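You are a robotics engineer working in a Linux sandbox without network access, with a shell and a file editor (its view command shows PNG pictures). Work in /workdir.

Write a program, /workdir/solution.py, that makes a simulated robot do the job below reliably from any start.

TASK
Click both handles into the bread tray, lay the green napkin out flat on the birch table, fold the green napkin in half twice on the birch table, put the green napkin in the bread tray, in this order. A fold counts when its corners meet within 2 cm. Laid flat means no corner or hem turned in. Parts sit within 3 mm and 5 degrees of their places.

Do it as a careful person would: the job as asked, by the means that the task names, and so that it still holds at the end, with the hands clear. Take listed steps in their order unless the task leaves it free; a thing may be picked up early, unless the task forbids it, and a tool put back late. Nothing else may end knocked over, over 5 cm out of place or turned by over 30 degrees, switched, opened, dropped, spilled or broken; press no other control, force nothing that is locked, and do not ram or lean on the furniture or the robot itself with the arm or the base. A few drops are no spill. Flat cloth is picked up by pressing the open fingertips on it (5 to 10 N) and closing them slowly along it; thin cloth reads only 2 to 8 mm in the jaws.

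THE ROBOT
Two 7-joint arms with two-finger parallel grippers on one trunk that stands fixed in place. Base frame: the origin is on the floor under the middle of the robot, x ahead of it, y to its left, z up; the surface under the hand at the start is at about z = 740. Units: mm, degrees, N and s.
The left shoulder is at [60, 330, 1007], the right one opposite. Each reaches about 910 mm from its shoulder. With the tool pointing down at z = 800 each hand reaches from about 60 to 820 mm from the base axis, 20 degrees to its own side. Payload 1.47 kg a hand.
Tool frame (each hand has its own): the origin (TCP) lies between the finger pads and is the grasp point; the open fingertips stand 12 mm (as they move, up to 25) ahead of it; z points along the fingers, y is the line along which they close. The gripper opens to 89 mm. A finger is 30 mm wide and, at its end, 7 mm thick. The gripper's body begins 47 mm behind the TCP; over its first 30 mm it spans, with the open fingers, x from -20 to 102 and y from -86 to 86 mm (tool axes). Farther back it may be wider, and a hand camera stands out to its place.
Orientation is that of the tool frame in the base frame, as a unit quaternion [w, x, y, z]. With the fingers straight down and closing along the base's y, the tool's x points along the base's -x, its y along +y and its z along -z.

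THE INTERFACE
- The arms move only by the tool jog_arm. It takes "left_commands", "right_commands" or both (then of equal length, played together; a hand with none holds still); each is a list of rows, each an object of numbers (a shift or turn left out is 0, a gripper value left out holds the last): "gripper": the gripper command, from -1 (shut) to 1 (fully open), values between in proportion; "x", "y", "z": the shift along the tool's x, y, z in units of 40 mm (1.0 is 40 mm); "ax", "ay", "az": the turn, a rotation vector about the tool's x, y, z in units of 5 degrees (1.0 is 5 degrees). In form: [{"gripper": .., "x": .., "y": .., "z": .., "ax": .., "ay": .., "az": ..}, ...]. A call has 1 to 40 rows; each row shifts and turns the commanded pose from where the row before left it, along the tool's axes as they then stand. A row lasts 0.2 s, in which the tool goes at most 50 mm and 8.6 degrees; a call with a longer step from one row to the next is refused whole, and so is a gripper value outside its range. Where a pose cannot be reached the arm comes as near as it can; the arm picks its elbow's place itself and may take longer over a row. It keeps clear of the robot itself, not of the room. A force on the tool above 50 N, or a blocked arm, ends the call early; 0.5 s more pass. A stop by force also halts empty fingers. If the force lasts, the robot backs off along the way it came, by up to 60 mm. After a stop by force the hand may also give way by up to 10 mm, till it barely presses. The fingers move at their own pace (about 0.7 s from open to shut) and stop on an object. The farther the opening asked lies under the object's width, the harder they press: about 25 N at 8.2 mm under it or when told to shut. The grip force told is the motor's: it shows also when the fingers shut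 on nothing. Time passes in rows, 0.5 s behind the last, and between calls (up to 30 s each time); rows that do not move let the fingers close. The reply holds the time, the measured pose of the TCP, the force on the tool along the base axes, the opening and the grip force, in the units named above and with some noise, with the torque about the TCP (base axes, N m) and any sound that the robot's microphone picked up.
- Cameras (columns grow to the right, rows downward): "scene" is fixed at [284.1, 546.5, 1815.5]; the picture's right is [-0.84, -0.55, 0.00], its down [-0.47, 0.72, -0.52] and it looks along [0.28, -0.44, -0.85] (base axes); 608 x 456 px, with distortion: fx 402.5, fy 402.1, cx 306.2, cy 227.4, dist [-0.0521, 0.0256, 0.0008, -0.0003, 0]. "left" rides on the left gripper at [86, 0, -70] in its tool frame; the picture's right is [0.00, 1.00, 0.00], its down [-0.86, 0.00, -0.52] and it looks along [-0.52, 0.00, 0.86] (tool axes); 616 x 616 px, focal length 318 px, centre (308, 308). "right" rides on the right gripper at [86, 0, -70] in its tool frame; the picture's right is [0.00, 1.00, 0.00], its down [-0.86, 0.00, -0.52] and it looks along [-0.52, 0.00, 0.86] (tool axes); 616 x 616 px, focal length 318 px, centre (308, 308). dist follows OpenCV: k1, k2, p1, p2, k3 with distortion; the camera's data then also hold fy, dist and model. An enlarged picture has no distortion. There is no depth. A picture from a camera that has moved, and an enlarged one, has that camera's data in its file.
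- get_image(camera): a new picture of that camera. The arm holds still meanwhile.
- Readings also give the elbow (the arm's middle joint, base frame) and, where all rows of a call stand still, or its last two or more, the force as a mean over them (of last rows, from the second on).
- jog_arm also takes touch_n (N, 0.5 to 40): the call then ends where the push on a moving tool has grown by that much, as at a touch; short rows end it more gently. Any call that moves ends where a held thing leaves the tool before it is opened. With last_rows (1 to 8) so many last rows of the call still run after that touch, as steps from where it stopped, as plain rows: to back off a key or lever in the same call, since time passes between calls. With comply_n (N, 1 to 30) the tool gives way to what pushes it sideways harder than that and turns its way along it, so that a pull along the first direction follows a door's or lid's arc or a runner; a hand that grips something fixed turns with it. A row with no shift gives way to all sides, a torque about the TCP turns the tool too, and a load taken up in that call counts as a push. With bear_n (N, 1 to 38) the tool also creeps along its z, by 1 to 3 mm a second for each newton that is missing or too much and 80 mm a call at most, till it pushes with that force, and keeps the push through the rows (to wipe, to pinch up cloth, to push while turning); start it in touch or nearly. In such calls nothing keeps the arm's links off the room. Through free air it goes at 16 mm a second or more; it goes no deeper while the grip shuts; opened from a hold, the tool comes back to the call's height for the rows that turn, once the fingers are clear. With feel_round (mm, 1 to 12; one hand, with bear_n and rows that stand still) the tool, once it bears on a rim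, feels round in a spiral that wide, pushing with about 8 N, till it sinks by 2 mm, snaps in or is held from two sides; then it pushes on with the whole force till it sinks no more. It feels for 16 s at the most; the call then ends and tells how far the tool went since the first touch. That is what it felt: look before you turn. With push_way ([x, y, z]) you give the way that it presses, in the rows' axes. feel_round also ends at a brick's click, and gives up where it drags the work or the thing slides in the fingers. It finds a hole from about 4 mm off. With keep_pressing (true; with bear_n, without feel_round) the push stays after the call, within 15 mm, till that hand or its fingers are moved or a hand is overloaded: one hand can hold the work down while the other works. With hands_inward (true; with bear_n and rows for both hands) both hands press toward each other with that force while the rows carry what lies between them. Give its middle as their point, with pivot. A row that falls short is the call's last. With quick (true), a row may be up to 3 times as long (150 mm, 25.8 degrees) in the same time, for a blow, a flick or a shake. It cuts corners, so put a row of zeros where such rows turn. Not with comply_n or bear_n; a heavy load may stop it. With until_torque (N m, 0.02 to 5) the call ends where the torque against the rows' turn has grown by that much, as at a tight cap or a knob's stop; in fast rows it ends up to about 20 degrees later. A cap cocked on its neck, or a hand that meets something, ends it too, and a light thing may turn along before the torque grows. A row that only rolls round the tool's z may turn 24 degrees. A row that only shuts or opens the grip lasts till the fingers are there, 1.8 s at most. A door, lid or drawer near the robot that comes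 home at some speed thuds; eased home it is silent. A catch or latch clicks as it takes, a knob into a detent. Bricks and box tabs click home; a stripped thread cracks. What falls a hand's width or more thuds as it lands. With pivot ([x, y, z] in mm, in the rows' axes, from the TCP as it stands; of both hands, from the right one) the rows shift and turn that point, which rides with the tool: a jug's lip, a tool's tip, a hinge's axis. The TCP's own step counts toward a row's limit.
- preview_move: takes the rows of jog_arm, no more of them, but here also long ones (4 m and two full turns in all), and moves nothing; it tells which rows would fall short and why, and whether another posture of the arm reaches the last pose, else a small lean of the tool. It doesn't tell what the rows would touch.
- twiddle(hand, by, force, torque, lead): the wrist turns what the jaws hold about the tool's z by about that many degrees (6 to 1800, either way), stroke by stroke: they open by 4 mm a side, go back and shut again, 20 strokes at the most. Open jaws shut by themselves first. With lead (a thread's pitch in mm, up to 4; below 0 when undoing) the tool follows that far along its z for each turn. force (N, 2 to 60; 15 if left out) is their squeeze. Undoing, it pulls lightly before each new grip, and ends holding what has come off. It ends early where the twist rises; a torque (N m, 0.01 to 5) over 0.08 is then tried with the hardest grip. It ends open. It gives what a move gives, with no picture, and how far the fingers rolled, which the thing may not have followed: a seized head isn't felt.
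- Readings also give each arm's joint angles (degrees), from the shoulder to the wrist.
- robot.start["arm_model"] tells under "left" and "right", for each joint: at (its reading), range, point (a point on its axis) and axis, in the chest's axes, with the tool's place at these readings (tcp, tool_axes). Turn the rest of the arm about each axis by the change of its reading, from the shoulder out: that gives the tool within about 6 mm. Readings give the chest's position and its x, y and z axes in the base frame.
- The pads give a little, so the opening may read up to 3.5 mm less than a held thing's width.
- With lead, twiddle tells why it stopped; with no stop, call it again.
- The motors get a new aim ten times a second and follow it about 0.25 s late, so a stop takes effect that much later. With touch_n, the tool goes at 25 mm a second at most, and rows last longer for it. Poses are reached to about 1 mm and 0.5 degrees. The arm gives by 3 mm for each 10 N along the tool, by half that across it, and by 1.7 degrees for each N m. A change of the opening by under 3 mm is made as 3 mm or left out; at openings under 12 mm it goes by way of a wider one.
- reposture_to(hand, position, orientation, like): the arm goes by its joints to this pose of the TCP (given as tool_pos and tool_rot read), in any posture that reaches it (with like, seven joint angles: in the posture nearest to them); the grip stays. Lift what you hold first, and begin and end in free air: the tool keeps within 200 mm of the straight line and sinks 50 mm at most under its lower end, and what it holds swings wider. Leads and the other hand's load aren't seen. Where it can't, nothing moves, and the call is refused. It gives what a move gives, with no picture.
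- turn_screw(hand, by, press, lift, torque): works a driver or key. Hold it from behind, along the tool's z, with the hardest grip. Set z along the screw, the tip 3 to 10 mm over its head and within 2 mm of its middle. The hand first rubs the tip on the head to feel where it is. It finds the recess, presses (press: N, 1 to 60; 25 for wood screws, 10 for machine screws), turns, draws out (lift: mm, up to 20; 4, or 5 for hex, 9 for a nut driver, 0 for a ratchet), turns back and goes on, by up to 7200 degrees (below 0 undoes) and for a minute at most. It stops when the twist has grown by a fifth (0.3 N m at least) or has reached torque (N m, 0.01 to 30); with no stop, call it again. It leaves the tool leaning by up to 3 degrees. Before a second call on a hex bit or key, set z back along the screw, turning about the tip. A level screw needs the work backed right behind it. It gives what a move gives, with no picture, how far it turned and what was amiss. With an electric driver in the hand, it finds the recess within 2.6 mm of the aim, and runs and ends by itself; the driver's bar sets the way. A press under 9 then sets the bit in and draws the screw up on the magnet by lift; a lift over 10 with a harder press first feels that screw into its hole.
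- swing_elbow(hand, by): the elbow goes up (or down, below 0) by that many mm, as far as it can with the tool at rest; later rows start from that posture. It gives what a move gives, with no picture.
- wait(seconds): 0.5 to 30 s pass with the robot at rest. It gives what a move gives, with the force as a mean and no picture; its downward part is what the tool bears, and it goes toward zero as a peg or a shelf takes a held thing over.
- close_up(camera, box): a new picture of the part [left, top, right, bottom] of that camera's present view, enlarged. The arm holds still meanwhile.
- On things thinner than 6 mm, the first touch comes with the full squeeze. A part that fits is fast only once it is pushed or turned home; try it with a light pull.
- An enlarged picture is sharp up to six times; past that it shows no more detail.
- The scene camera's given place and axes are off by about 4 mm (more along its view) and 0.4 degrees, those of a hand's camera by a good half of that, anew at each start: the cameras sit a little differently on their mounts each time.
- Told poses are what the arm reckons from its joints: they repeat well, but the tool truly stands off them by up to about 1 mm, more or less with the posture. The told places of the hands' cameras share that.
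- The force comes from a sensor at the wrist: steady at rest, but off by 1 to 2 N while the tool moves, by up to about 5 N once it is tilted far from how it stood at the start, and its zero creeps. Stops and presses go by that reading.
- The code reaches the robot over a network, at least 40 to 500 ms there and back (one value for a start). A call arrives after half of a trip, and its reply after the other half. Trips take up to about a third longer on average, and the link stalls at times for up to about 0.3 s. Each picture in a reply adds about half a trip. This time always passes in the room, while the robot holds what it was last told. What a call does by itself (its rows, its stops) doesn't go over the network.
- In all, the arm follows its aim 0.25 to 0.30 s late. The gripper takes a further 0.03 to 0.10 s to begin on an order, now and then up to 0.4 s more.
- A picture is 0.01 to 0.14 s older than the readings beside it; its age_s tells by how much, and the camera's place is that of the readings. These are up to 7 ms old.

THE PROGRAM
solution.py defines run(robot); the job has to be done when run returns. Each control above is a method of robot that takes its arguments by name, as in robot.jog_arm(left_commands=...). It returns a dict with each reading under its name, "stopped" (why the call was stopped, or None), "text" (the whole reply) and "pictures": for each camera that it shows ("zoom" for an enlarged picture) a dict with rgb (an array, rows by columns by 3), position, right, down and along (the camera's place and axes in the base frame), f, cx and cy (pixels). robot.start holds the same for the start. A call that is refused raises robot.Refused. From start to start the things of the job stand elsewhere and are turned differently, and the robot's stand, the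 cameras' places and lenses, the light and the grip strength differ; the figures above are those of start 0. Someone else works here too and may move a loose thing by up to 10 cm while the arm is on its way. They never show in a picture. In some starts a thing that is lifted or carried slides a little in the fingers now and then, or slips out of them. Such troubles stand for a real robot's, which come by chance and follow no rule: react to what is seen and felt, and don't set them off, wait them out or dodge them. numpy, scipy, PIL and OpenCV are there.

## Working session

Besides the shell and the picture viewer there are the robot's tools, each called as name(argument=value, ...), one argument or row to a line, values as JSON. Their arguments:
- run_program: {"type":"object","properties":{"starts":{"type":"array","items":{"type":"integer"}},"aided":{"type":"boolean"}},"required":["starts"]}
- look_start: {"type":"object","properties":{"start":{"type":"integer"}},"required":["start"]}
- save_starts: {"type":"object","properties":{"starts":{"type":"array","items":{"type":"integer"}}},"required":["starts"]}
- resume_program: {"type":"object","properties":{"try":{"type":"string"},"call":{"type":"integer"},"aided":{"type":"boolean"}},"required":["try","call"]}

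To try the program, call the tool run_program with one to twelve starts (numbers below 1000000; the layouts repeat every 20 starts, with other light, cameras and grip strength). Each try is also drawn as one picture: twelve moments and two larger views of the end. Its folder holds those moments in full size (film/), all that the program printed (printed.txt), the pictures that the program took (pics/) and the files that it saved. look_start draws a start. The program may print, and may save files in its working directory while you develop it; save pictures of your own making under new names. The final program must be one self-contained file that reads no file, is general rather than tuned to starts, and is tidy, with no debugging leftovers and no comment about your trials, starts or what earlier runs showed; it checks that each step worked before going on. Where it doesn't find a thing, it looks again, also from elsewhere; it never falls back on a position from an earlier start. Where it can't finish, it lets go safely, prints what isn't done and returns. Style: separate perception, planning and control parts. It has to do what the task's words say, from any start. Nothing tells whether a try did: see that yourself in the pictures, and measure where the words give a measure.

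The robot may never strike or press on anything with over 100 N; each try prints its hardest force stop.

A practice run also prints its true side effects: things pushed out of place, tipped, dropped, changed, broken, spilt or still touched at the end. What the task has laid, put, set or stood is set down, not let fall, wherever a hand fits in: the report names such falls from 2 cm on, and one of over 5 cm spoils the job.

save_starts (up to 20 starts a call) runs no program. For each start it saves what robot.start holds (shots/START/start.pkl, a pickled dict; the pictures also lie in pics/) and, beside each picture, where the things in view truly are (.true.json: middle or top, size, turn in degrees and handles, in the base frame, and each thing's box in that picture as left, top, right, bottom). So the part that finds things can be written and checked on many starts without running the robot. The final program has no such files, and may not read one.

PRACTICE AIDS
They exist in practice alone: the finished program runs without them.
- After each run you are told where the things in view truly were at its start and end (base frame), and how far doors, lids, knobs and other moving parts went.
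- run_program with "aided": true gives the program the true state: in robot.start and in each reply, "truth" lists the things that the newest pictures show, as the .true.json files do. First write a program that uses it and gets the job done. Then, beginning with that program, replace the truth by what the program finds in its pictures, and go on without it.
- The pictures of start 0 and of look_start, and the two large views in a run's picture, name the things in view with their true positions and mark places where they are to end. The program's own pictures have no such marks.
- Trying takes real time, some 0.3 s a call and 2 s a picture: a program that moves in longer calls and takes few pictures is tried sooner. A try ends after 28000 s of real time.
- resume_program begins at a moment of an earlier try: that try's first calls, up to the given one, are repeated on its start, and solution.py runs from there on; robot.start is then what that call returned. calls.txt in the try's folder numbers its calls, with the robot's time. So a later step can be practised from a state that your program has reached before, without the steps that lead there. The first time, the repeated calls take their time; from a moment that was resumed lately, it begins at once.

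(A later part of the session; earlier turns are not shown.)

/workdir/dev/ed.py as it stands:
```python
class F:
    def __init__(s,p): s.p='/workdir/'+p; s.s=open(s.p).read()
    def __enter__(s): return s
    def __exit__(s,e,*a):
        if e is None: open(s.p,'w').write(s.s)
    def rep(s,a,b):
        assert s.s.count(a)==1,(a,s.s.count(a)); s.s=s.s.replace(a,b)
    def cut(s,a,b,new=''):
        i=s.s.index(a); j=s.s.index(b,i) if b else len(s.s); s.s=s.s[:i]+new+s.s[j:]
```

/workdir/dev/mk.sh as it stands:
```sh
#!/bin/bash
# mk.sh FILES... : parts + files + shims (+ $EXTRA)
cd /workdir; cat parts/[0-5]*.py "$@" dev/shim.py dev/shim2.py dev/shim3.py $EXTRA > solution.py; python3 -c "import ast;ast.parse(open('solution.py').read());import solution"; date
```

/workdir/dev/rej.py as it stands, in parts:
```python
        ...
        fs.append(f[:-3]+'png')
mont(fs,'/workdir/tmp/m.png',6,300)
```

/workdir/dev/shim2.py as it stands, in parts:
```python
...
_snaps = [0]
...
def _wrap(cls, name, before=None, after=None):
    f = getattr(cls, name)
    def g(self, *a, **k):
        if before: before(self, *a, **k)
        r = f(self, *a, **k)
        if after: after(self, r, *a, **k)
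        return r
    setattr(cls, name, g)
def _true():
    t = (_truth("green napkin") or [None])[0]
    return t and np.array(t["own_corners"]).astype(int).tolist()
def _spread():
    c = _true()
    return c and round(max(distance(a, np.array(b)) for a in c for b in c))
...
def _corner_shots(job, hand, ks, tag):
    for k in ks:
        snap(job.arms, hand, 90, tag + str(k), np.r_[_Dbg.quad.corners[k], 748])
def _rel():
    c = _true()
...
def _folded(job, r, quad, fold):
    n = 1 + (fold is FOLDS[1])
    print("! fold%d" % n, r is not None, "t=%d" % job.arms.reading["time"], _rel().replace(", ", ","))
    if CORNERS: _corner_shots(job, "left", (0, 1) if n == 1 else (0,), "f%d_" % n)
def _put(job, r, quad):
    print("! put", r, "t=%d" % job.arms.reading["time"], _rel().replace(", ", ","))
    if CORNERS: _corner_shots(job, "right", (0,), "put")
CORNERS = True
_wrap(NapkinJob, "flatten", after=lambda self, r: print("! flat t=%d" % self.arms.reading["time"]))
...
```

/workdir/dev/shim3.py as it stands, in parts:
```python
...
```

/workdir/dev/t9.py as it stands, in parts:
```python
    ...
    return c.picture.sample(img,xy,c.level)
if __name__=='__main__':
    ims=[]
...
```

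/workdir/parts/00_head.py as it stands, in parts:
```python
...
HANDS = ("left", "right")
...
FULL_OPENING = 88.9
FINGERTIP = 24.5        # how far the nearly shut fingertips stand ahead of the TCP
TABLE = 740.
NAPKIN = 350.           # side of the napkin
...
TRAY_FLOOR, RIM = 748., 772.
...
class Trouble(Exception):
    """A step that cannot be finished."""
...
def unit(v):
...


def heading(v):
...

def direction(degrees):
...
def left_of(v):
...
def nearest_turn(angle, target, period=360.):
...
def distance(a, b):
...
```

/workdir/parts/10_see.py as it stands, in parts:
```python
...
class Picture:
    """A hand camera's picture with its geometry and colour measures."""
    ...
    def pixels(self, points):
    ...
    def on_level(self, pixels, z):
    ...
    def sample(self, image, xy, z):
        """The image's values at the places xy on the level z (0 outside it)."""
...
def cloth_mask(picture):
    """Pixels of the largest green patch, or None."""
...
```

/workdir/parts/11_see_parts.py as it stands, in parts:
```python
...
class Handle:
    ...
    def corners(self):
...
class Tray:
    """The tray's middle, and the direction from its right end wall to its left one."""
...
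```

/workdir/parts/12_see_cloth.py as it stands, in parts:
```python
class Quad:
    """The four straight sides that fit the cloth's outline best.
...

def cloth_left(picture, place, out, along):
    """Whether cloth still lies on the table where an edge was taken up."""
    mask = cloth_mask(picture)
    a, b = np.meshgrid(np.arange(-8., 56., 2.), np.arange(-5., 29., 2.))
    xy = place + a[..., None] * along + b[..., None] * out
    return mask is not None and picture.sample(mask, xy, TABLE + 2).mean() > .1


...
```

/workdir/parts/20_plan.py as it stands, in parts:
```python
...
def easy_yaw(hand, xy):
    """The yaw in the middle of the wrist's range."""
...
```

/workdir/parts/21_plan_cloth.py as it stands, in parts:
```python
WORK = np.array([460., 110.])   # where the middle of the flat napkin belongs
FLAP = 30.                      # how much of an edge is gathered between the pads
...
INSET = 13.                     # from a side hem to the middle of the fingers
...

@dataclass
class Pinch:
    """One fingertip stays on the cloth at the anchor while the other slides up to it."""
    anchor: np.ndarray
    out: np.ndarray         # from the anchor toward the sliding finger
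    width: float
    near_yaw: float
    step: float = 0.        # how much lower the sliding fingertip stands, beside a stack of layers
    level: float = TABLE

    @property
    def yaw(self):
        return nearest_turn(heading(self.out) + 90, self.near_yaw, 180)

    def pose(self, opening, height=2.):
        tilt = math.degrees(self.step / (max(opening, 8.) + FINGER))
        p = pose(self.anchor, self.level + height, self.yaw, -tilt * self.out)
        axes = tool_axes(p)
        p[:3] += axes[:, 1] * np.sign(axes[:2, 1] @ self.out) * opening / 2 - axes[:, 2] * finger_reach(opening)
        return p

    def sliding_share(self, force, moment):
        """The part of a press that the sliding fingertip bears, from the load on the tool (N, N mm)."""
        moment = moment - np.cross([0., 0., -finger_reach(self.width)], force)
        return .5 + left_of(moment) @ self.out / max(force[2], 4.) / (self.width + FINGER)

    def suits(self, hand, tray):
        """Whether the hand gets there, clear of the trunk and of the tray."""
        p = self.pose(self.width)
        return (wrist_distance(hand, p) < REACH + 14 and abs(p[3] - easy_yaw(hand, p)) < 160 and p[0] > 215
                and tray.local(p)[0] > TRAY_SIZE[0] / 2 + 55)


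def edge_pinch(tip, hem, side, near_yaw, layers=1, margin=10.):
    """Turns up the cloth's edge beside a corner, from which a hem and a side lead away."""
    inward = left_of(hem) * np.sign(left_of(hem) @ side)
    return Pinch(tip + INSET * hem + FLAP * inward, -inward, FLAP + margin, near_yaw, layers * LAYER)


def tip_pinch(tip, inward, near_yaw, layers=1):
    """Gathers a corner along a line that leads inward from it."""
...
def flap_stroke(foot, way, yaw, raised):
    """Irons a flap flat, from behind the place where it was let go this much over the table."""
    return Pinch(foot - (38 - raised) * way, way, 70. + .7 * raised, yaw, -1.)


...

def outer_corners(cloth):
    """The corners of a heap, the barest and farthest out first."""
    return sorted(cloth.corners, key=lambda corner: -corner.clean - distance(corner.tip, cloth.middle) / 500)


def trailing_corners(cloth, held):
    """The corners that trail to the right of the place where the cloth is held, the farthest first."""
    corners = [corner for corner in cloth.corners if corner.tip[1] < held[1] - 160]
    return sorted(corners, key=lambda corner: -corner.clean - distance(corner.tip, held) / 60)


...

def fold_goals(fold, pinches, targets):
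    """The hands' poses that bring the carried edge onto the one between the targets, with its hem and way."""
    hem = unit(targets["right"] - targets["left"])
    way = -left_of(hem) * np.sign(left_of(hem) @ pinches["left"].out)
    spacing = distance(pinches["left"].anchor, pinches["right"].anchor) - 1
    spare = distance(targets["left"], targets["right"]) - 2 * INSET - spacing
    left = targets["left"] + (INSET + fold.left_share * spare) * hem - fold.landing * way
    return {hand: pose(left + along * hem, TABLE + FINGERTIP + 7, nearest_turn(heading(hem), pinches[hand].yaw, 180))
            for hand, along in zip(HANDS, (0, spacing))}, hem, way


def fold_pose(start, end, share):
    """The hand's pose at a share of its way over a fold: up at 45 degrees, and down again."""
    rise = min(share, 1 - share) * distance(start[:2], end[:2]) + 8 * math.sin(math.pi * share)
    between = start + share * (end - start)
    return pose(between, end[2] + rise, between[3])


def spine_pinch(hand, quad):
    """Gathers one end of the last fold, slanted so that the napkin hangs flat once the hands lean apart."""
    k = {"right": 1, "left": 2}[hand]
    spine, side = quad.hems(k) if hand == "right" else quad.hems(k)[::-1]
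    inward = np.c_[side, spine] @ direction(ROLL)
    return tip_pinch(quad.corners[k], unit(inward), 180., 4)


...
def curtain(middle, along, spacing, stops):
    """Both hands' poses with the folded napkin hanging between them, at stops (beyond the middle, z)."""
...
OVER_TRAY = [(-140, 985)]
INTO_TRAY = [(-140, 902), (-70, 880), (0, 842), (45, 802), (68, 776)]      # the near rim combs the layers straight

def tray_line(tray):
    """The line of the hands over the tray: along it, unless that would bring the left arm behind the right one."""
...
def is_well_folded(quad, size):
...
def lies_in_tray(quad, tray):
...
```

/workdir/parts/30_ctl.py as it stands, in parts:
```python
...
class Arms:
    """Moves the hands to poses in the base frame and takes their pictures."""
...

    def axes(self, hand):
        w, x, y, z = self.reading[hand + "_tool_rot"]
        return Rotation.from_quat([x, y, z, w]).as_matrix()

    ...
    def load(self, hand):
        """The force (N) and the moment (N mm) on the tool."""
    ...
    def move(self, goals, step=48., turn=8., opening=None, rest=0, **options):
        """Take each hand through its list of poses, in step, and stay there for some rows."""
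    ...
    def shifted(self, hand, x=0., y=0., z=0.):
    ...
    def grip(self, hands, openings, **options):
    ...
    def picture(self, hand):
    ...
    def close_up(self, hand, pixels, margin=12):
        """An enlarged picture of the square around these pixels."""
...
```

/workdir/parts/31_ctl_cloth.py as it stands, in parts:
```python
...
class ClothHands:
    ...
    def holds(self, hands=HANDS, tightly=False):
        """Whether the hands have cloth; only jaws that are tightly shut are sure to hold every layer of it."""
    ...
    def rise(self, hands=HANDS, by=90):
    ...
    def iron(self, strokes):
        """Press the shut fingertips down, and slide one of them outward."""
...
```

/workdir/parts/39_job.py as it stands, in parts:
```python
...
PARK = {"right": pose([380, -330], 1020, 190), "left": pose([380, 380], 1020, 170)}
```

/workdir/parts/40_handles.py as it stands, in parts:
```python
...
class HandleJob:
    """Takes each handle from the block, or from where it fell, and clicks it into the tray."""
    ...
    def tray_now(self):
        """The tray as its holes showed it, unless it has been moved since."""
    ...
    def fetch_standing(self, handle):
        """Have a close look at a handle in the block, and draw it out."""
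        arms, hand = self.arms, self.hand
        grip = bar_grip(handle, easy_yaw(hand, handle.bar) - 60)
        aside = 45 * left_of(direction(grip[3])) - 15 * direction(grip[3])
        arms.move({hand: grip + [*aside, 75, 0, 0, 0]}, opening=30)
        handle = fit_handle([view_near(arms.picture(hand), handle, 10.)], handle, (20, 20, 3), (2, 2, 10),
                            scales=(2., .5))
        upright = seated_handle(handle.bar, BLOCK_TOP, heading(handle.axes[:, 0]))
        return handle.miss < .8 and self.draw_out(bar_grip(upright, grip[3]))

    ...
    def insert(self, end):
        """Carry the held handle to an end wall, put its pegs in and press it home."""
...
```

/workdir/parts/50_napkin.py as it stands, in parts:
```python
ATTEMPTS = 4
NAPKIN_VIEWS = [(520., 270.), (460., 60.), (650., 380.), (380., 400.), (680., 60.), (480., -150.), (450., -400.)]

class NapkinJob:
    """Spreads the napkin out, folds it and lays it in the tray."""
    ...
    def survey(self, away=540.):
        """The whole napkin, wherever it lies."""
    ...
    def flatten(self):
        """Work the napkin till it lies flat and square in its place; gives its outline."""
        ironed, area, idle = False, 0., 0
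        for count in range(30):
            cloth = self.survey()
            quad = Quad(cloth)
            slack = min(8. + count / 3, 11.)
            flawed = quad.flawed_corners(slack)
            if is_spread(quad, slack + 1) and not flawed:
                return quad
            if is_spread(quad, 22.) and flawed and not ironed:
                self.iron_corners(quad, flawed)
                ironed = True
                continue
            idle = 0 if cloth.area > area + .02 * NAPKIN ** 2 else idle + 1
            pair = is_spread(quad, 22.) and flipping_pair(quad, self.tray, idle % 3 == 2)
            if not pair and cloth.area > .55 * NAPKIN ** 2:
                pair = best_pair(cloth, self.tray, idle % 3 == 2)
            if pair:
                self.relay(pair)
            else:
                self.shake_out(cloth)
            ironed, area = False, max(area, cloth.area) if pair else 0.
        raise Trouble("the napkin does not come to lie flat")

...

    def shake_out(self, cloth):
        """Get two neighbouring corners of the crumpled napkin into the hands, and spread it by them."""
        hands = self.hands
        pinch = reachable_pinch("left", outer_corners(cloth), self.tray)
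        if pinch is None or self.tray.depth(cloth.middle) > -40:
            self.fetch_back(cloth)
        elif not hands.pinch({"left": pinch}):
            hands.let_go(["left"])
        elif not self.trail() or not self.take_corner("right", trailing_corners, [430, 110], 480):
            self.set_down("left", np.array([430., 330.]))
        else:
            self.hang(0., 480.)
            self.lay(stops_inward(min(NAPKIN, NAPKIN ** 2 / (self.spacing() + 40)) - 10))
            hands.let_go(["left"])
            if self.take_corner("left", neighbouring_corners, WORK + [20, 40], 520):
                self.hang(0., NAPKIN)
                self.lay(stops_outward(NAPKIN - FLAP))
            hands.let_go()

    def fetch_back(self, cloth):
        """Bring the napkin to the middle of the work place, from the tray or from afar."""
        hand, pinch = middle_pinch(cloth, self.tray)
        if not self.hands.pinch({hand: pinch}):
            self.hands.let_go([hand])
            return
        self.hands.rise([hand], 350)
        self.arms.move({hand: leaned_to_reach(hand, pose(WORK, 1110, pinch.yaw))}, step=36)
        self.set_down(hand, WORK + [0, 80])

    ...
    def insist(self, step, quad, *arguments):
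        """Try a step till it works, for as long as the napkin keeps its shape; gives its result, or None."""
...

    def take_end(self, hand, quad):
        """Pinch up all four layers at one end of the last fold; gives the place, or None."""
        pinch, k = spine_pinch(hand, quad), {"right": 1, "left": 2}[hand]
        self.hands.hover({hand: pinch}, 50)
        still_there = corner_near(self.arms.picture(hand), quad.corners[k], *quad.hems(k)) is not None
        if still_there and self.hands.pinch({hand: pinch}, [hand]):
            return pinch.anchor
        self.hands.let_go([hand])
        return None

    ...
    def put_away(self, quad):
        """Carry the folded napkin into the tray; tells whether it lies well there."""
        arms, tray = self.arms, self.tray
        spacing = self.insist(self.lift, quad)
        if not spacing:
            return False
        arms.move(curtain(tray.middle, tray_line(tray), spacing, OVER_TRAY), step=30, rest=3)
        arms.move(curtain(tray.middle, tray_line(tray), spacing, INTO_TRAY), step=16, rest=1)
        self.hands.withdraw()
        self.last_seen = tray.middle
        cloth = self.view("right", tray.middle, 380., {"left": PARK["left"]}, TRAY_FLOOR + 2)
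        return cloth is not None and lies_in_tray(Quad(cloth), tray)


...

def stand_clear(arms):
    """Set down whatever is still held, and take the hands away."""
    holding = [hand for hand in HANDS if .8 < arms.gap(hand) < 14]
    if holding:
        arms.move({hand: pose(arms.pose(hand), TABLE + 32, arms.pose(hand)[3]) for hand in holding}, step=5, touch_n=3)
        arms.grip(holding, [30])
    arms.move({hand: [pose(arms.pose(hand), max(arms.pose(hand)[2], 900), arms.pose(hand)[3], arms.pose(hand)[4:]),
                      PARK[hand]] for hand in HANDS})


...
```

```bash
cd /workdir; cp -r parts dev/old/parts_1645; python3 - <<'E'
import sys; sys.path.insert(0,'dev')
from ed import F
with F('parts/21_plan_cloth.py') as f:
    f.rep("INTO_TRAY = [(-140, 902), (-70, 880), (0, 842), (45, 802), (68, 776)]","INTO_TRAY = [(-140, 902), (-72, 880), (-26, 842), (-4, 802), (8, 780), (76, 776)]")
E
cat > dev/e45.py <<'E'


TRAYS = {22: (411.5, -388, 85.2), 35: (423, -367, 85.4), 38: (363.5, -324, 82.6), 29: (359, -317, 83.8), 21: (366, -326, 91.5), 26: (366.5, -438.5, 93.3), 39: (413.5, -388, 83.), 20: (409.8, -391, 88.), 24: (385.5, -450, 89.5)}
def run(robot):
    arms = Arms(robot)
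    x, y, a = TRAYS[START]; tray = Tray(np.array([x, y]), direction(a))
    job = NapkinJob(arms, tray); H = job.hands
    job.last_seen = np.array([380., 10.])
    _wrap(NapkinJob, "lift", before=lambda self, q: print("! before", _rel().replace(", ", ",")))
    job.put_away(Quad(job.survey(340.)))
E
echo "START = 22" > tmp/s.py; bash dev/mk.sh dev/e45.py tmp/s.py
```

```text
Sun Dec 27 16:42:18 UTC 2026
```

resume_program(
  try="070_start22",
  call=157,
  aided=true,
)

```text
start 22: the program ran to its end; ended at 386 s after 29 calls; force stops 0; side effects: none; picture: runs/072_start22/film.png
truly, at the start (base frame, mm): bread tray middle [408.0, -388.0, 756.0], turned -95.0 degrees; brass handle middle [631.0, -459.0, 779.0], turned -175.0 degrees; brass handle middle [620.0, -339.0, 779.0], turned -175.0 degrees; green napkin middle [501.0, 321.0, 761.0], its own corners [[408.0, 286.0, 741.0], [465.0, 387.0, 741.0], [472.0, 339.0, 752.0], [552.0, 218.0, 741.0]], 21% lying open; birch table top [646.0, -330.0, 740.0], turned -90.0 degrees; bread tray top [408.0, -388.0, 748.0], turned -95.0 degrees
truly, at the end (base frame, mm): bread tray middle [409.0, -388.0, 756.0], turned -95.0 degrees; brass handle middle [398.0, -516.0, 785.0], turned -95.0 degrees; brass handle middle [420.0, -260.0, 785.0], turned -94.0 degrees; green napkin middle [430.0, -392.0, 751.0], its own corners [[344.0, -470.0, 749.0], [335.0, -462.0, 749.0], [326.0, -461.0, 749.0], [345.0, -457.0, 754.0]], 26% lying open; birch table top [646.0, -330.0, 740.0], turned -90.0 degrees; bread tray top [409.0, -388.0, 748.0], turned -95.0 degrees; handle block middle [625.0, -399.0, 753.0], turned -85.0 degrees
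real 360 s; ! before 22 [[6,-11,0],[-7,-7,0],[10,6,5]] ! put True t=385 20 [[-9,8,0],[-18,9,0],[1,13,5]]
```

```bash
cd /workdir; echo "START = 35" > tmp/s.py; bash dev/mk.sh dev/e45.py tmp/s.py
```

```text
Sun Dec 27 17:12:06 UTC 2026
```

resume_program(
  try="070_start35",
  call=207,
  aided=true,
)

```text
start 35: the program ran to its end; ended at 519 s after 29 calls; force stops 0; side effects: none; picture: runs/073_start35/film.png
truly, at the start (base frame, mm): bread tray middle [423.0, -367.0, 756.0], turned -95.0 degrees; brass handle middle [616.0, -445.0, 779.0], turned -180.0 degrees; brass handle middle [616.0, -325.0, 779.0], turned -180.0 degrees; green napkin middle [587.0, 259.0, 761.0], its own corners [[494.0, 196.0, 745.0], [552.0, 322.0, 742.0], [536.0, 308.0, 752.0], [733.0, 166.0, 741.0]], 23% lying open; birch table top [646.0, -330.0, 740.0], turned -90.0 degrees; bread tray top [423.0, -367.0, 748.0], turned -95.0 degrees; handle block middle [616.0, -385.0, 753.0], turned -90.0 degrees
truly, at the end (base frame, mm): bread tray middle [423.0, -367.0, 756.0], turned -95.0 degrees; brass handle middle [413.0, -495.0, 785.0], turned -95.0 degrees; brass handle middle [434.0, -239.0, 785.0], turned -95.0 degrees; green napkin middle [447.0, -374.0, 751.0], its own corners [[349.0, -439.0, 749.0], [371.0, -438.0, 753.0], [367.0, -463.0, 749.0], [363.0, -463.0, 756.0]], 27% lying open; birch table top [646.0, -330.0, 740.0], turned -90.0 degrees; bread tray top [423.0, -367.0, 748.0], turned -95.0 degrees; handle block middle [616.0, -384.0, 753.0], turned -91.0 degrees
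real 448 s; ! before 27 [[15,15,5],[14,-6,0],[20,-11,7]] ! put True t=517 30 [[22,1,4],[18,-24,0],[14,-24,7]]
```

```bash
cd /workdir; grep -h '^> \(before\|end\|lifted\|laid\)' runs/07[23]_*/log.txt
```

```text
> before 22 [[6,-11,0],[-7,-7,0],[10,6,5]] [293, -66, 741] [88.9, 79.4]
> end left 22 [[7,-10,0],[-6,-6,0],[10,8,5]] [294, -68, 741] [1.5, 79.4]
> end right 21 [[8,-10,-1],[-3,-7,-1],[13,6,4]] [301, -72, 742] [1.5, 4.2]
> lifted 147 23 [[1,-5,6],[0,-1,-1],[-5,7,20]] [367, -60, 826] [1.5, 3.4]
> laid 21 [[-10,8,0],[-19,9,0],[0,13,5]] [345, -470, 749] [1.5, 3.4]
> before 27 [[15,15,5],[14,-6,0],[20,-11,7]] [274, -105, 741] [88.7, 79.9]
> end left 29 [[15,15,5],[10,-10,0],[17,-14,7]] [279, -99, 741] [2.3, 79.9]
> end right 23 [[19,10,5],[11,-9,0],[18,-13,7]] [282, -101, 741] [2.3, 3.2]
> lifted 145 28 [[-9,4,25],[-3,-9,1],[-16,-13,9]] [357, -86, 832] [2.3, 2.9]
> laid 29 [[21,1,4],[17,-24,0],[13,-24,7]] [350, -439, 749] [2.3, 2.9]
```

```bash
cd /workdir; ls runs/073_start35/pics | head -8; cat dev/ed.py | head -30; python3 - <<'E'
import sys; sys.path.insert(0,'dev')
from ed import F
with F('parts/40_handles.py') as f:
    f.rep("- 15 * direction(grip[3])","- 42 * direction(grip[3])")
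with F('parts/21_plan_cloth.py') as f:
    f.rep("70. + .7 * raised, yaw, -1.)","70. + .7 * raised, yaw, -2.)")
    f.rep('''def edge_pinch(tip, hem, side, near_yaw, layers=1, margin=10.):''','''def edge_pinch(tip, hem, side, near_yaw, layers=1, margin=10., inset=INSET):''')
    f.rep("tip + INSET * hem + FLAP * inward","tip + inset * hem + FLAP * inward")
    f.cut("@dataclass\nclass Fold:","def fold_pose(",'''@dataclass
class Fold:
    """How a fold is made; each dict holds a value for either hand."""
    starts: dict            # the corner that the hand takes
    ends: dict              # the corner on which it lays it
    insets: dict            # from the side hem to the middle of the fingers
    landings: dict          # how far beyond the fingers' goal the carried edge comes to lie
    lead: str               # the hand whose corner has to fit if the two hems differ in length
    overlap: float          # how far to its side that corner is laid beyond the lower one
    layers: int
    layered: tuple          # the hand whose corner consists of loose layers
    size: tuple             # depth and width of the result

    def hems(self, quad):
        """For each hand, the directions from its corner to the other hand's and to its goal."""
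        return {hand: tuple(unit(quad.corners[k] - quad.corners[self.starts[hand]])
                            for k in (self.starts[other], self.ends[hand])) for hand, other in (HANDS, HANDS[::-1])}

    def pinch(self, quad, hand, tip, margin):
        hem, side = self.hems(quad)[hand]
        yaw = nearest_turn(heading(hem), easy_yaw(hand, tip))
        return edge_pinch(tip, hem, side, yaw, self.layers, margin, self.insets[hand])

    def goals(self, pinches, targets):
        """The hands' poses that bring the carried edge onto the one between the targets, with its hem and way."""
        hem = unit(targets["right"] - targets["left"])
        way = -left_of(hem) * np.sign(left_of(hem) @ pinches["left"].out)
        spacing = distance(pinches["left"].anchor, pinches["right"].anchor) - 1
        inward = hem if self.lead == "left" else -hem
        first = targets[self.lead] + (self.insets[self.lead] - self.overlap) * inward
        return {hand: pose(first + (hand != self.lead) * spacing * inward - self.landings[hand] * way,
                           TABLE + FINGERTIP + 7, nearest_turn(heading(hem), pinches[hand].yaw, 180))
                for hand in HANDS}, hem, way


def each(left, right):
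    return {"left": left, "right": right}


QUARTER = (NAPKIN / 2 + 2, NAPKIN / 2 + 2)
FOLDS = [Fold(each(2, 3), each(1, 0), each(13., 13.), each(28., 25.), "left", 4., 1, (), (NAPKIN + 2, QUARTER[1])),
         Fold(each(2, 1), each(3, 0), each(9., 20.), each(33., 36.), "right", 4., 2, ("right",), QUARTER)]


''')
with F('parts/50_napkin.py') as f:
    s=open('parts/50_napkin.py').read()
s=s.replace("fold_goals(fold, pinches, targets)","fold.goals(pinches, targets)"); open('parts/50_napkin.py','w').write(s)
E
python3 - <<'E'
import re,ast,numpy as np
# fold 1: lateral placing of the left hand against the seen target and the result
for s in (20,21,22,24,25,26,29,35,38,39):
    L=open(f'/workdir/runs/070_start{s}/log.txt').read().split('\n')
    i=[k for k,l in enumerate(L) if l.startswith('! flat')][0]; j=[k for k,l in enumerate(L) if l.startswith('! fold1')][0]
    c=[l.split('true')[0] for l in L[i:j] if l.startswith('> corner')]
    p=[l for l in L[i:j] if l.startswith('> pinched')][-1]
    a=re.findall(r'\(\[([-\d., ]+)\]',p); a=[np.array(ast.literal_eval(x)) for x in a]
    t=[np.array([float(x) for x in re.findall(r'[-\d.]+',l.split('->')[1])]) for l in c[-2:]]
    if len(a)==2: print(s,'spare',round(np.linalg.norm(t[0]-t[1])-26-np.linalg.norm(a[0]-a[1])+1,1))
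E
```

```text
253_left.json
253_left.png
254_zoom.json
254_zoom.png
256_left.json
256_left.png
266_right.json
266_right.png
class F:
    def __init__(s,p): s.p='/workdir/'+p; s.s=open(s.p).read()
    def __enter__(s): return s
    def __exit__(s,e,*a):
        if e is None: open(s.p,'w').write(s.s)
    def rep(s,a,b):
        assert s.s.count(a)==1,(a,s.s.count(a)); s.s=s.s.replace(a,b)
    def cut(s,a,b,new=''):
        i=s.s.index(a); j=s.s.index(b,i) if b else len(s.s); s.s=s.s[:i]+new+s.s[j:]
20 spare -0.2
21 spare 1.3
22 spare 6.1
24 spare -7.3
25 spare -3.6
26 spare 5.8
29 spare 6.8
35 spare -1.1
38 spare -2.2
39 spare 0.4
```

```bash
cd /workdir; grep -n "42 \* direction" parts/40_handles.py; grep -n "FOLDS = \|fold.goals\|INTO_TRAY =" parts/*.py | cut -c1-140; cat > dev/e46.py <<'E'


def corner_views(job, quad, level, tag):
    arms = job.arms
    tip = quad.corners[0]
    for n, (yaw, height, back) in enumerate(((225, 85, 25), (225, 130, 10))):
        arms.move({"right": pose(tip + back * direction(yaw + 180), level + height, yaw), "left": PARK["left"]}, opening=FULL_OPENING)
        P = arms.picture("right")
        a, b = quad.hems(0)
        pts = [[*(tip + u * a + v * b), level] for u in (-15, 85) for v in (-15, 85)]
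        Z = arms.close_up("right", P.pixels(pts), 0)
        pickle.dump((Z.data, quad.corners, level, _true()), open("k_%s%d.pkl" % (tag, n), "wb"))


def run(robot):
    arms = Arms(robot)
    job = NapkinJob(arms, Tray(np.array([411., -388.]), direction(85)))
    job.last_seen = np.array([380., 10.])
    corner_views(job, Quad(job.survey(340.)), TABLE + 2, "t")
E
bash dev/mk.sh dev/e46.py && python3 dev/mock2.py 2>&1 | tail -5; bash dev/mk.sh dev/e46.py
```

```text
64:        aside = 45 * left_of(direction(grip[3])) - 42 * direction(grip[3])
parts/21_plan_cloth.py:230:FOLDS = [Fold(each(2, 3), each(1, 0), each(13., 13.), each(28., 25.), "left", 4., 1, (), (NAPKIN + 2, QUARTER[1])
parts/21_plan_cloth.py:264:INTO_TRAY = [(-140, 902), (-72, 880), (-26, 842), (-4, 802), (8, 780), (76, 776)]      # the near rim combs the l
parts/50_napkin.py:208:        goals, hem, way = fold.goals(pinches, targets)
parts/50_napkin.py:224:        goals, hem, way = fold.goals(pinches, targets)
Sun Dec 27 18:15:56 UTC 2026
real 0 s;
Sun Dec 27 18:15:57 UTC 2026
```

resume_program(
  try="070_start35",
  call=207,
  aided=true,
)

```text
start 35: the program ran to its end; ended at 463 s after 9 calls; force stops 0; side effects: none; picture: runs/074_start35/film.png
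truly, at the start (base frame, mm): bread tray middle [423.0, -367.0, 756.0], turned -95.0 degrees; brass handle middle [616.0, -445.0, 779.0], turned -180.0 degrees; brass handle middle [616.0, -325.0, 779.0], turned -180.0 degrees; green napkin middle [587.0, 259.0, 761.0], its own corners [[494.0, 196.0, 745.0], [552.0, 322.0, 742.0], [536.0, 308.0, 752.0], [733.0, 166.0, 741.0]], 23% lying open; birch table top [646.0, -330.0, 740.0], turned -90.0 degrees; bread tray top [423.0, -367.0, 748.0], turned -95.0 degrees; handle block middle [616.0, -385.0, 753.0], turned -90.0 degrees
truly, at the end (base frame, mm): bread tray middle [423.0, -367.0, 756.0], turned -95.0 degrees; brass handle middle [413.0, -495.0, 785.0], turned -95.0 degrees; brass handle middle [434.0, -239.0, 785.0], turned -95.0 degrees; green napkin middle [362.0, -20.0, 744.0], its own corners [[274.0, -105.0, 741.0], [289.0, -90.0, 746.0], [288.0, -111.0, 741.0], [294.0, -116.0, 748.0]], 26% lying open; birch table top [646.0, -330.0, 740.0], turned -90.0 degrees; bread tray top [423.0, -367.0, 748.0], turned -95.0 degrees
real 15 s;
```

```bash
cd /workdir; cat > dev/kv.py <<'E'
import sys,glob,pickle,numpy as np,cv2
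sys.path.insert(0,'/workdir')
exec(''.join(open(f).read() for f in sorted(glob.glob('/workdir/parts/[0-2]*.py'))))
def rect(P,c,level,S=.25):
    a,b=unit(c[1]-c[0]),unit(c[3]-c[0]); g=np.arange(-12,75,S)
    xy=c[0]+g[:,None,None]*a+g[None,:,None]*b
    return P.sample(P.rgb.astype(float).mean(2),xy,level),a,b
if __name__=='__main__':
    ims=[]
    for f in sorted(sum((glob.glob('/workdir/runs/'+p) for p in sys.argv[1:]),[])):
        d,c,level,T=pickle.load(open(f,'rb')); P=Picture(d)
        im,a,b=rect(P,c,level); m=np.median(im[200:,200:]); im=np.clip(128+260*np.log((im+1)/m),0,255).astype(np.uint8)
        im=cv2.cvtColor(im,cv2.COLOR_GRAY2BGR)
        for t in T or []:
            q=np.linalg.solve(np.c_[a,b],P.on_level(P.pixels(np.array(t)+.5),level)-c[0]); cv2.circle(im,(int((q[1]+12)*4),int((q[0]+12)*4)),4,(0,0,255),1)
        cv2.putText(im,f.split('start')[1][:-4]+' %d'%max(distance(x,np.array(y)) for x in T for y in T),(150,340),0,.6,(0,0,255),2); ims.append(im)
    n=min(5,len(ims)); ims+=[ims[0]*0]*(-len(ims)%n)
    cv2.imwrite('/workdir/tmp/m.png',np.vstack([np.hstack(ims[i:i+n]) for i in range(0,len(ims),n)]))
E
python3 dev/kv.py '074*/k_*.pkl'
```

```text
(no output)
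```

View /workdir/tmp/m.png

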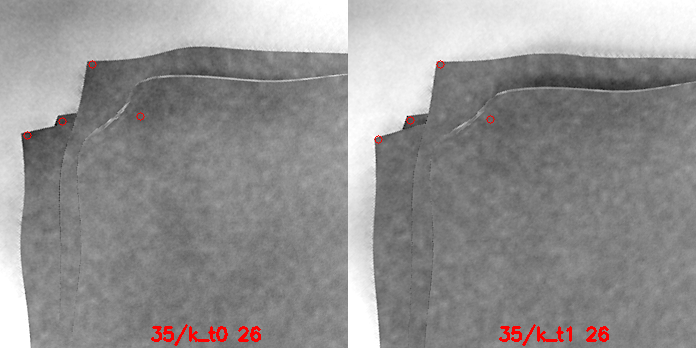

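```bash
cd /workdir; python3 - <<'E'
import sys; sys.path.insert(0,'dev')
from ed import F
with F('parts/12_see_cloth.py') as f:
    f.rep("def cloth_left(",'''def thin_edges(light, step):
    """Mask of the long, sharp lines in a patch of log brightness with this many mm to the pixel."""
    sharp = ndimage.gaussian_laplace(light, .3 / step).astype(np.float32)
    u, v = np.meshgrid(*[np.arange(-12, 13) * step] * 2)
    lines = []
    for x, y in map(direction, range(0, 180, 15)):
        stroke = np.exp(-((u * x + v * y) / 1.8) ** 2 - ((v * x - u * y) / step / .7) ** 2)
        lines.append(abs(cv2.filter2D(sharp, -1, (stroke / stroke.sum()).astype(np.float32))))
    strength = np.max(lines, 0)
    edges = strength > 2.6 * np.median(strength[len(light) // 2:, len(light) // 2:])
    labels, _ = ndimage.label(ndimage.binary_dilation(edges, iterations=2))
    lengths = [math.hypot(rows.stop - rows.start, columns.stop - columns.start) * step
               for rows, columns in ndimage.find_objects(labels)]
    return edges & (np.r_[0, lengths][labels] > 11)


def corner_spread(picture, tip, hems, level):
    """How far apart the corners of a stack of layers lie, seen from outside its open corner.

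    Lower corners show where they jut out; the top one is the tip of the outermost wedge that no edge crosses."""
    mask, step = cloth_mask(picture), .2
    if mask is None:
        return math.inf
    local = np.dstack(np.meshgrid(*[np.arange(-14., 62., step)] * 2, indexing="ij"))
    xy = tip + local @ np.array(hems)
    on_cloth = picture.sample(mask, xy, level) > .5
    if on_cloth.mean() < .3:
        return math.inf
    lines = thin_edges(np.log(picture.sample(picture.brightness, xy, level) + 1.), step)
    border = on_cloth & ~ndimage.binary_erosion(on_cloth, border_value=1)
    diagonals = np.array([direction(45), direction(135)])
    depth, aside = diagonals @ local[border | lines & ndimage.binary_erosion(on_cloth, iterations=5)].T
    places = np.arange(-30., 30., .5)
    free = np.array([(depth - 1.5 * abs(aside - place)).max() for place in places])
    top = np.c_[free, places][free < free.min() + 2.] @ diagonals
    lower = [min(local[border], key=lambda point: point @ direction(angle)) for angle in (22, 45, 68)]
    return max(distance(a, b) for a in [*top, *lower] for b in lower)


def cloth_left(''')
E
cat > dev/kv.py <<'E'
import sys,glob,pickle,numpy as np,cv2
src=''.join(open(f).read() for f in sorted(glob.glob('/workdir/parts/[0-2]*.py')))
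src=src.replace("    return max(distance(a, b) for a in [*top","    global DBG; DBG = dict(locals())\n    return max(distance(a, b) for a in [*top")
exec(src)
ims=[]
for f in sorted(sum((glob.glob('/workdir/runs/'+p) for p in sys.argv[1:]),[])):
    d,c,level,T=pickle.load(open(f,'rb')); P=Picture(d); a,b=unit(c[1]-c[0]),unit(c[3]-c[0])
    est=corner_spread(P,c[0],(a,b),level)
    true=max(distance(x,np.array(y)) for x in T for y in T) if T else 0
    print(f.split('start')[1][:-4],'true %d est %.0f'%(true,est),end='; ')
    if est>999: continue
    im=P.sample(P.rgb.astype(float).mean(2),DBG['xy'],level); m=np.median(im[200:,200:]); im=np.clip(128+260*np.log((im+1)/m),0,255).astype(np.uint8)
    im=cv2.cvtColor(im,cv2.COLOR_GRAY2BGR); im[DBG['lines'],1]=im[DBG['lines'],1]//2+100; im[DBG['lines'],0]//=2
    px=lambda q:(int((q[1]+14)*5),int((q[0]+14)*5))
    for t in T or []: cv2.circle(im,px(np.linalg.solve(np.c_[a,b],P.on_level(P.pixels(np.array(t)+.5),level)-c[0])),6,(0,0,255),2)
    for q in DBG['top']: cv2.circle(im,px(q),2,(255,0,0),-1)
    for q in DBG['lower']: cv2.circle(im,px(q),3,(0,255,255),-1)
    cv2.putText(im,f.split('start')[1][:-4]+' T%d E%d'%(true,est),(130,370),0,.7,(0,0,255),2); ims.append(cv2.resize(im,(320,320),interpolation=cv2.INTER_AREA))
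n=min(6,len(ims)); ims+=[ims[0]*0]*(-len(ims)%n)
cv2.imwrite('/workdir/tmp/m.png',np.vstack([np.hstack(ims[i:i+n]) for i in range(0,len(ims),n)]))
E
time python3 dev/kv.py '074*/k_*.pkl'
```

```text
35/k_t0 true 26 est 26; 35/k_t1 true 26 est 27; 
real	0m0.790s
user	0m0.860s
sys	0m0.074s
```

View /workdir/tmp/m.png

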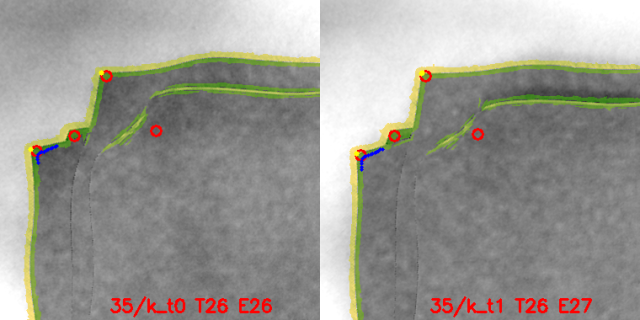

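```bash
cd /workdir; cat > tmp/k2.py <<'E'
import sys,glob,pickle,numpy as np,cv2
exec(''.join(open(f).read() for f in sorted(glob.glob('/workdir/parts/[0-2]*.py'))))
rows=[]
for f in sorted(glob.glob('/workdir/runs/074*/k_*.pkl')):
    d,c,level,T=pickle.load(open(f,'rb')); P=Picture(d); hems=unit(c[1]-c[0]),unit(c[3]-c[0]); print(P.rgb.shape,distance(P.position,[*c[0],level])/P.focal)
    step=.2; local=np.dstack(np.meshgrid(*[np.arange(-14.,62.,step)]*2,indexing="ij")); xy=c[0]+local@np.array(hems)
    light=np.log(P.sample(P.rgb.mean(2),xy,level)+4); row=[]
    for sg,ln in ((.12,1.8),(.12,3.),(.2,3.),(.3,3.)):
        sharp=(light-ndimage.gaussian_filter(light,2*sg/step)).astype(np.float32)
        u,v=np.meshgrid(*[np.arange(-22,23)*step]*2); lines=[]
        for x,y in map(direction,np.arange(0,180,7.5)):
            s=np.exp(-((u*x+v*y)/ln)**2-((v*x-u*y)/sg)**2); lines.append(abs(cv2.filter2D(sharp,-1,(s/s.sum()).astype(np.float32))))
        st=np.max(lines,0); st/=np.median(st[190:,190:]); row.append(np.clip((st-1)*100,0,255).astype(np.uint8))
    rows.append(np.hstack(row))
cv2.imwrite('/workdir/tmp/m.png',np.vstack(rows))
E
python3 tmp/k2.py
```

```text
(616, 616, 3) 0.28504700625485085
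(616, 616, 3) 0.29800333162046494
```

View /workdir/tmp/m.png

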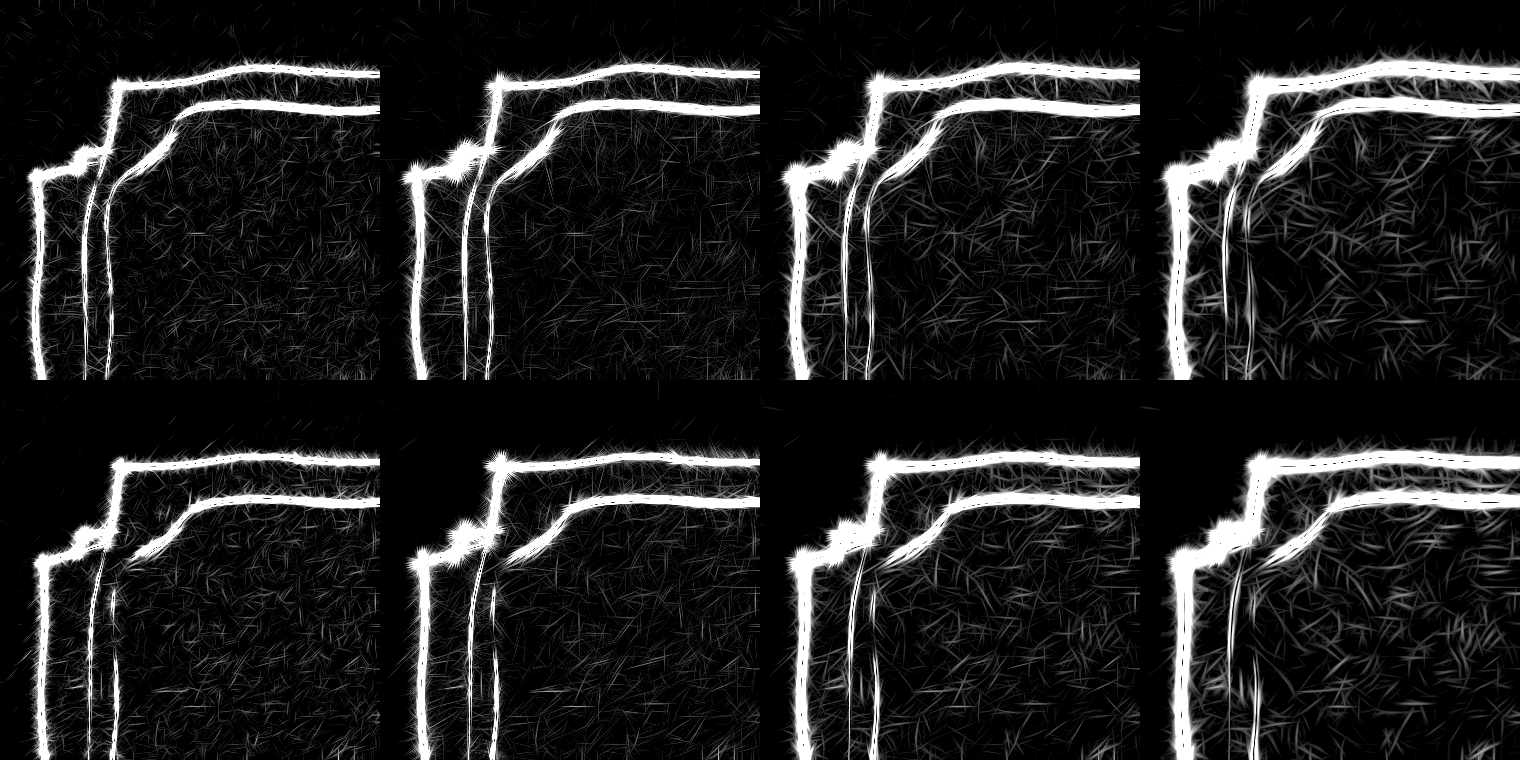

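```bash
cd /workdir; python3 - <<'E'
import sys; sys.path.insert(0,'dev')
from ed import F
with F('parts/12_see_cloth.py') as f:
    f.cut("    sharp = ndimage.gaussian_laplace","    strength = np.max",'''    sharp = (light - ndimage.gaussian_filter(light, 1.2)).astype(np.float32)
    u, v = np.meshgrid(*[np.arange(-16, 17) * step] * 2)
    lines = []
    for x, y in map(direction, np.arange(0, 180, 7.5)):
        stroke = np.exp(-((u * x + v * y) / 1.8) ** 2 - ((v * x - u * y) / .12) ** 2)
        lines.append(abs(cv2.filter2D(sharp, -1, (stroke / stroke.sum()).astype(np.float32))))
''')
    f.rep("np.log(picture.sample(picture.brightness, xy, level) + 1.)","np.log(picture.sample(picture.rgb.mean(2), xy, level) + 4.)")
with F('parts/21_plan_cloth.py') as f:
    f.cut("def outer_corners(","def trailing_corners(",'''def outer_corners(cloth, maybe_folded):
    """The corners of a heap, the barest and farthest out first; of a folded napkin, the open one first."""
    quad = Quad(cloth)
    if maybe_folded and max(quad.waves) < 9:
        return sorted(cloth.corners, key=lambda corner: distance(corner.tip, quad.corners[0]))
    return sorted(cloth.corners, key=lambda corner: -corner.clean - distance(corner.tip, cloth.middle) / 500)


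''')
    f.rep("def spine_pinch(",'''def open_corner_view(quad, level):
    """The right hand's pose for a look at the layers' edges, and the points that the look takes in."""
    tip, (a, b) = quad.corners[0], quad.hems(0)
    points = [[*(tip + u * a + v * b), level] for u in (-12, 60) for v in (-12, 60)]
    return pose(tip + 18 * (a + b), level + 92, 180 + heading(a + b)), points


def open_corner_stroke(quad):
    """Irons the top layer out over the open corner, in the direction of the last fold."""
    side, hem = quad.hems(0)
    return Pinch(quad.corners[0] + 72 * side + 18 * hem, -side, 80., 270., -1.)


def spine_pinch(''')
with F('parts/30_ctl.py') as f:
    f.rep("    def axes(self, hand):",'''    @property
    def time(self):
        return self.reading["time"]

    def axes(self, hand):''')
with F('parts/50_napkin.py') as f:
    f.rep("ATTEMPTS = 4\n",'''MEETING = 20.           # how near the corners of a fold have to lie
LAST_BEGINNING = 1150.  # seconds after which the napkin is not spread out anew
TIME_LIMIT = 1900.
''')
    f.rep("        for count in range(30):\n            cloth = self.survey()","        for count in itertools.takewhile(lambda _: self.arms.time < TIME_LIMIT, range(40)):\n            cloth = self.survey()")
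    f.rep("self.shake_out(cloth)\n","self.shake_out(cloth, count == 0)\n")
    f.rep("def shake_out(self, cloth):","def shake_out(self, cloth, maybe_folded):")
    f.rep("outer_corners(cloth), self.tray","outer_corners(cloth, maybe_folded), self.tray")
    f.rep("self.hands.rise([hand], 350)","self.hands.rise([hand], 420)")
    f.rep("pose(WORK, 1110, pinch.yaw)","pose(WORK, 1180, pinch.yaw)")
    f.rep("    def take_end(self",'''    def spread(self, quad, level):
        """How far apart the four corners of the folded napkin lie."""
        view, points = open_corner_view(quad, level)
        self.arms.move({"right": view, "left": PARK["left"]}, opening=FULL_OPENING)
        picture = self.arms.close_up("right", self.arms.picture("right").pixels(points), 0)
        return corner_spread(picture, quad.corners[0], quad.hems(0), level)

    def fold_twice(self, quad):
        """Gives the outline of the folded napkin and the spread of its corners, or None and infinity."""
        for fold in FOLDS:
            quad = self.fold(quad, fold)
            if quad is None:
                return None, math.inf
        spread = self.spread(quad, TABLE + 2)
        if spread > MEETING - 2:
            self.hands.iron({"right": open_corner_stroke(quad)})
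            quad = Quad(self.survey(340.))
            spread = self.spread(quad, TABLE + 2)
        return (quad, spread) if is_well_folded(quad, QUARTER) else (None, math.inf)

    def take_end(self''')
    f.cut('        """Carry the folded napkin into the tray; tells','        arms.move(curtain(tray.middle, tray_line(tray), spacing, OVER','''        """Carry the folded napkin into the tray; gives the spread of its corners, if it lies well there."""
        arms, tray = self.arms, self.tray
        spacing = self.insist(self.lift, quad)
        if not spacing:
            return math.inf
''')
    f.cut("        return cloth is not None and lies_in_tray","def stand_clear",'''        quad = cloth and Quad(cloth)
        return self.spread(quad, TRAY_FLOOR + 2) if quad and lies_in_tray(quad, tray) else math.inf


def do_job(arms, open_steps):
    """Work through the steps, striking each off the list while it holds.

    A napkin whose corners do not meet is spread out anew, for as long as there is time."""
    handles = HandleJob(arms)
    handles.run()
    napkin, napkin_steps = NapkinJob(arms, handles.tray), open_steps[1:]
    while True:
        open_steps[:] = napkin_steps
        quad = napkin.flatten()
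        open_steps.pop(0)
        quad, spread = napkin.fold_twice(quad)
        if quad and (spread <= MEETING or arms.time > LAST_BEGINNING):
            napkin.tray = handles.tray_now()
            spread_in_tray = napkin.put_away(quad)
            spread = max(spread, spread_in_tray)
            if spread_in_tray < math.inf:
                open_steps.pop()
        if spread <= MEETING:
            return
        if arms.time > LAST_BEGINNING and spread < math.inf:
            raise Trouble(f"the napkin's corners lie about {spread:.0f} mm apart")


''')
E
python3 - <<'E'
s=open('/workdir/dev/shim2.py').read()
s=s.replace('''    if CORNERS: _corner_shots(job, "left", (0, 1) if n == 1 else (0,), "f%d_" % n)\n''','')
s=s.replace('''    if CORNERS: _corner_shots(job, "right", (0,), "put")\n''','')
s=s.replace('print("! put", r,','print("! put", round(min(r, 999)),')
s+='''
_cs = corner_spread
def corner_spread(picture, tip, hems, level):
    r = _cs(picture, tip, hems, level); _snaps[0] += 1
    pickle.dump((picture.data, np.array([tip, tip + hems[0], tip, tip + hems[1]]), level, _true()), open("k_%02d%s.pkl" % (_snaps[0], "y" if level > 745 else "t"), "wb"))
    print("! E%.0f/T%s" % (r, _spread())); return r
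'''
open('/workdir/dev/shim2.py','w').write(s)
E
python3 dev/kv.py '074*/k_*.pkl'; cat > dev/e47.py <<'E'


def run(robot):
    arms = Arms(robot)
    job = NapkinJob(arms, Tray(np.array([423., -367.]), direction(85)))
    job.last_seen = np.array([380., 10.])
    quad = Quad(job.survey(340.))
    job.spread(quad, TABLE + 2)
    for x in (630, 330):
        arms.move({"left": pose((x, 105), 820, 90), "right": pose((x, -45), 820, 270)}, opening=38)
        arms.move({"left": pose((x, 105), 790, 90), "right": pose((x, -15), 790, 270)}, step=10, rest=1)
        print("!", [arms.pose(h).round().tolist() for h in HANDS])
    arms.move({"left": arms.shifted("left", y=80, z=80), "right": arms.shifted("right", z=80)})
    arms.move({"left": PARK["left"]})
    job.hands.iron({"right": open_corner_stroke(quad)})
    quad = Quad(job.survey(340.))
    job.spread(quad, TABLE + 2)
E
bash dev/mk.sh dev/e47.py
```

```text
35/k_t0 true 26 est 36; 35/k_t1 true 26 est 25; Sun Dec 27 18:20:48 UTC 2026
```

resume_program(
  try="070_start35",
  call=207,
  aided=true,
)

```text
start 35: the program ran to its end; ended at 492 s after 24 calls; force stops 3, the hardest at 75 N; side effects: none; picture: runs/075_start35/film.png
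truly, at the start (base frame, mm): bread tray middle [423.0, -367.0, 756.0], turned -95.0 degrees; brass handle middle [616.0, -445.0, 779.0], turned -180.0 degrees; brass handle middle [616.0, -325.0, 779.0], turned -180.0 degrees; green napkin middle [587.0, 259.0, 761.0], its own corners [[494.0, 196.0, 745.0], [552.0, 322.0, 742.0], [536.0, 308.0, 752.0], [733.0, 166.0, 741.0]], 23% lying open; birch table top [646.0, -330.0, 740.0], turned -90.0 degrees; bread tray top [423.0, -367.0, 748.0], turned -95.0 degrees; handle block middle [616.0, -385.0, 753.0], turned -90.0 degrees
truly, at the end (base frame, mm): bread tray middle [423.0, -367.0, 756.0], turned -95.0 degrees; brass handle middle [413.0, -495.0, 785.0], turned -95.0 degrees; brass handle middle [434.0, -239.0, 785.0], turned -95.0 degrees; green napkin middle [362.0, -20.0, 744.0], its own corners [[274.0, -105.0, 741.0], [289.0, -90.0, 746.0], [288.0, -111.0, 741.0], [294.0, -116.0, 748.0]], 26% lying open; birch table top [646.0, -330.0, 740.0], turned -90.0 degrees; bread tray top [423.0, -367.0, 748.0], turned -95.0 degrees; handle block middle [616.0, -384.0, 753.0], turned -91.0 degrees
real 71 s; ! E60/T27 ! [[634.0, 116.0, 787.0, 91.0, -1.0, -1.0], [631.0, -22.0, 789.0, 271.0, 1.0, 1.0]] ! [[332.0, 113.0, 783.0, 90.0, -1.0, 0.0], [324.0, -25.0, 786.0, 271.0, -0.0, 1.0]] ! E60/T27
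```

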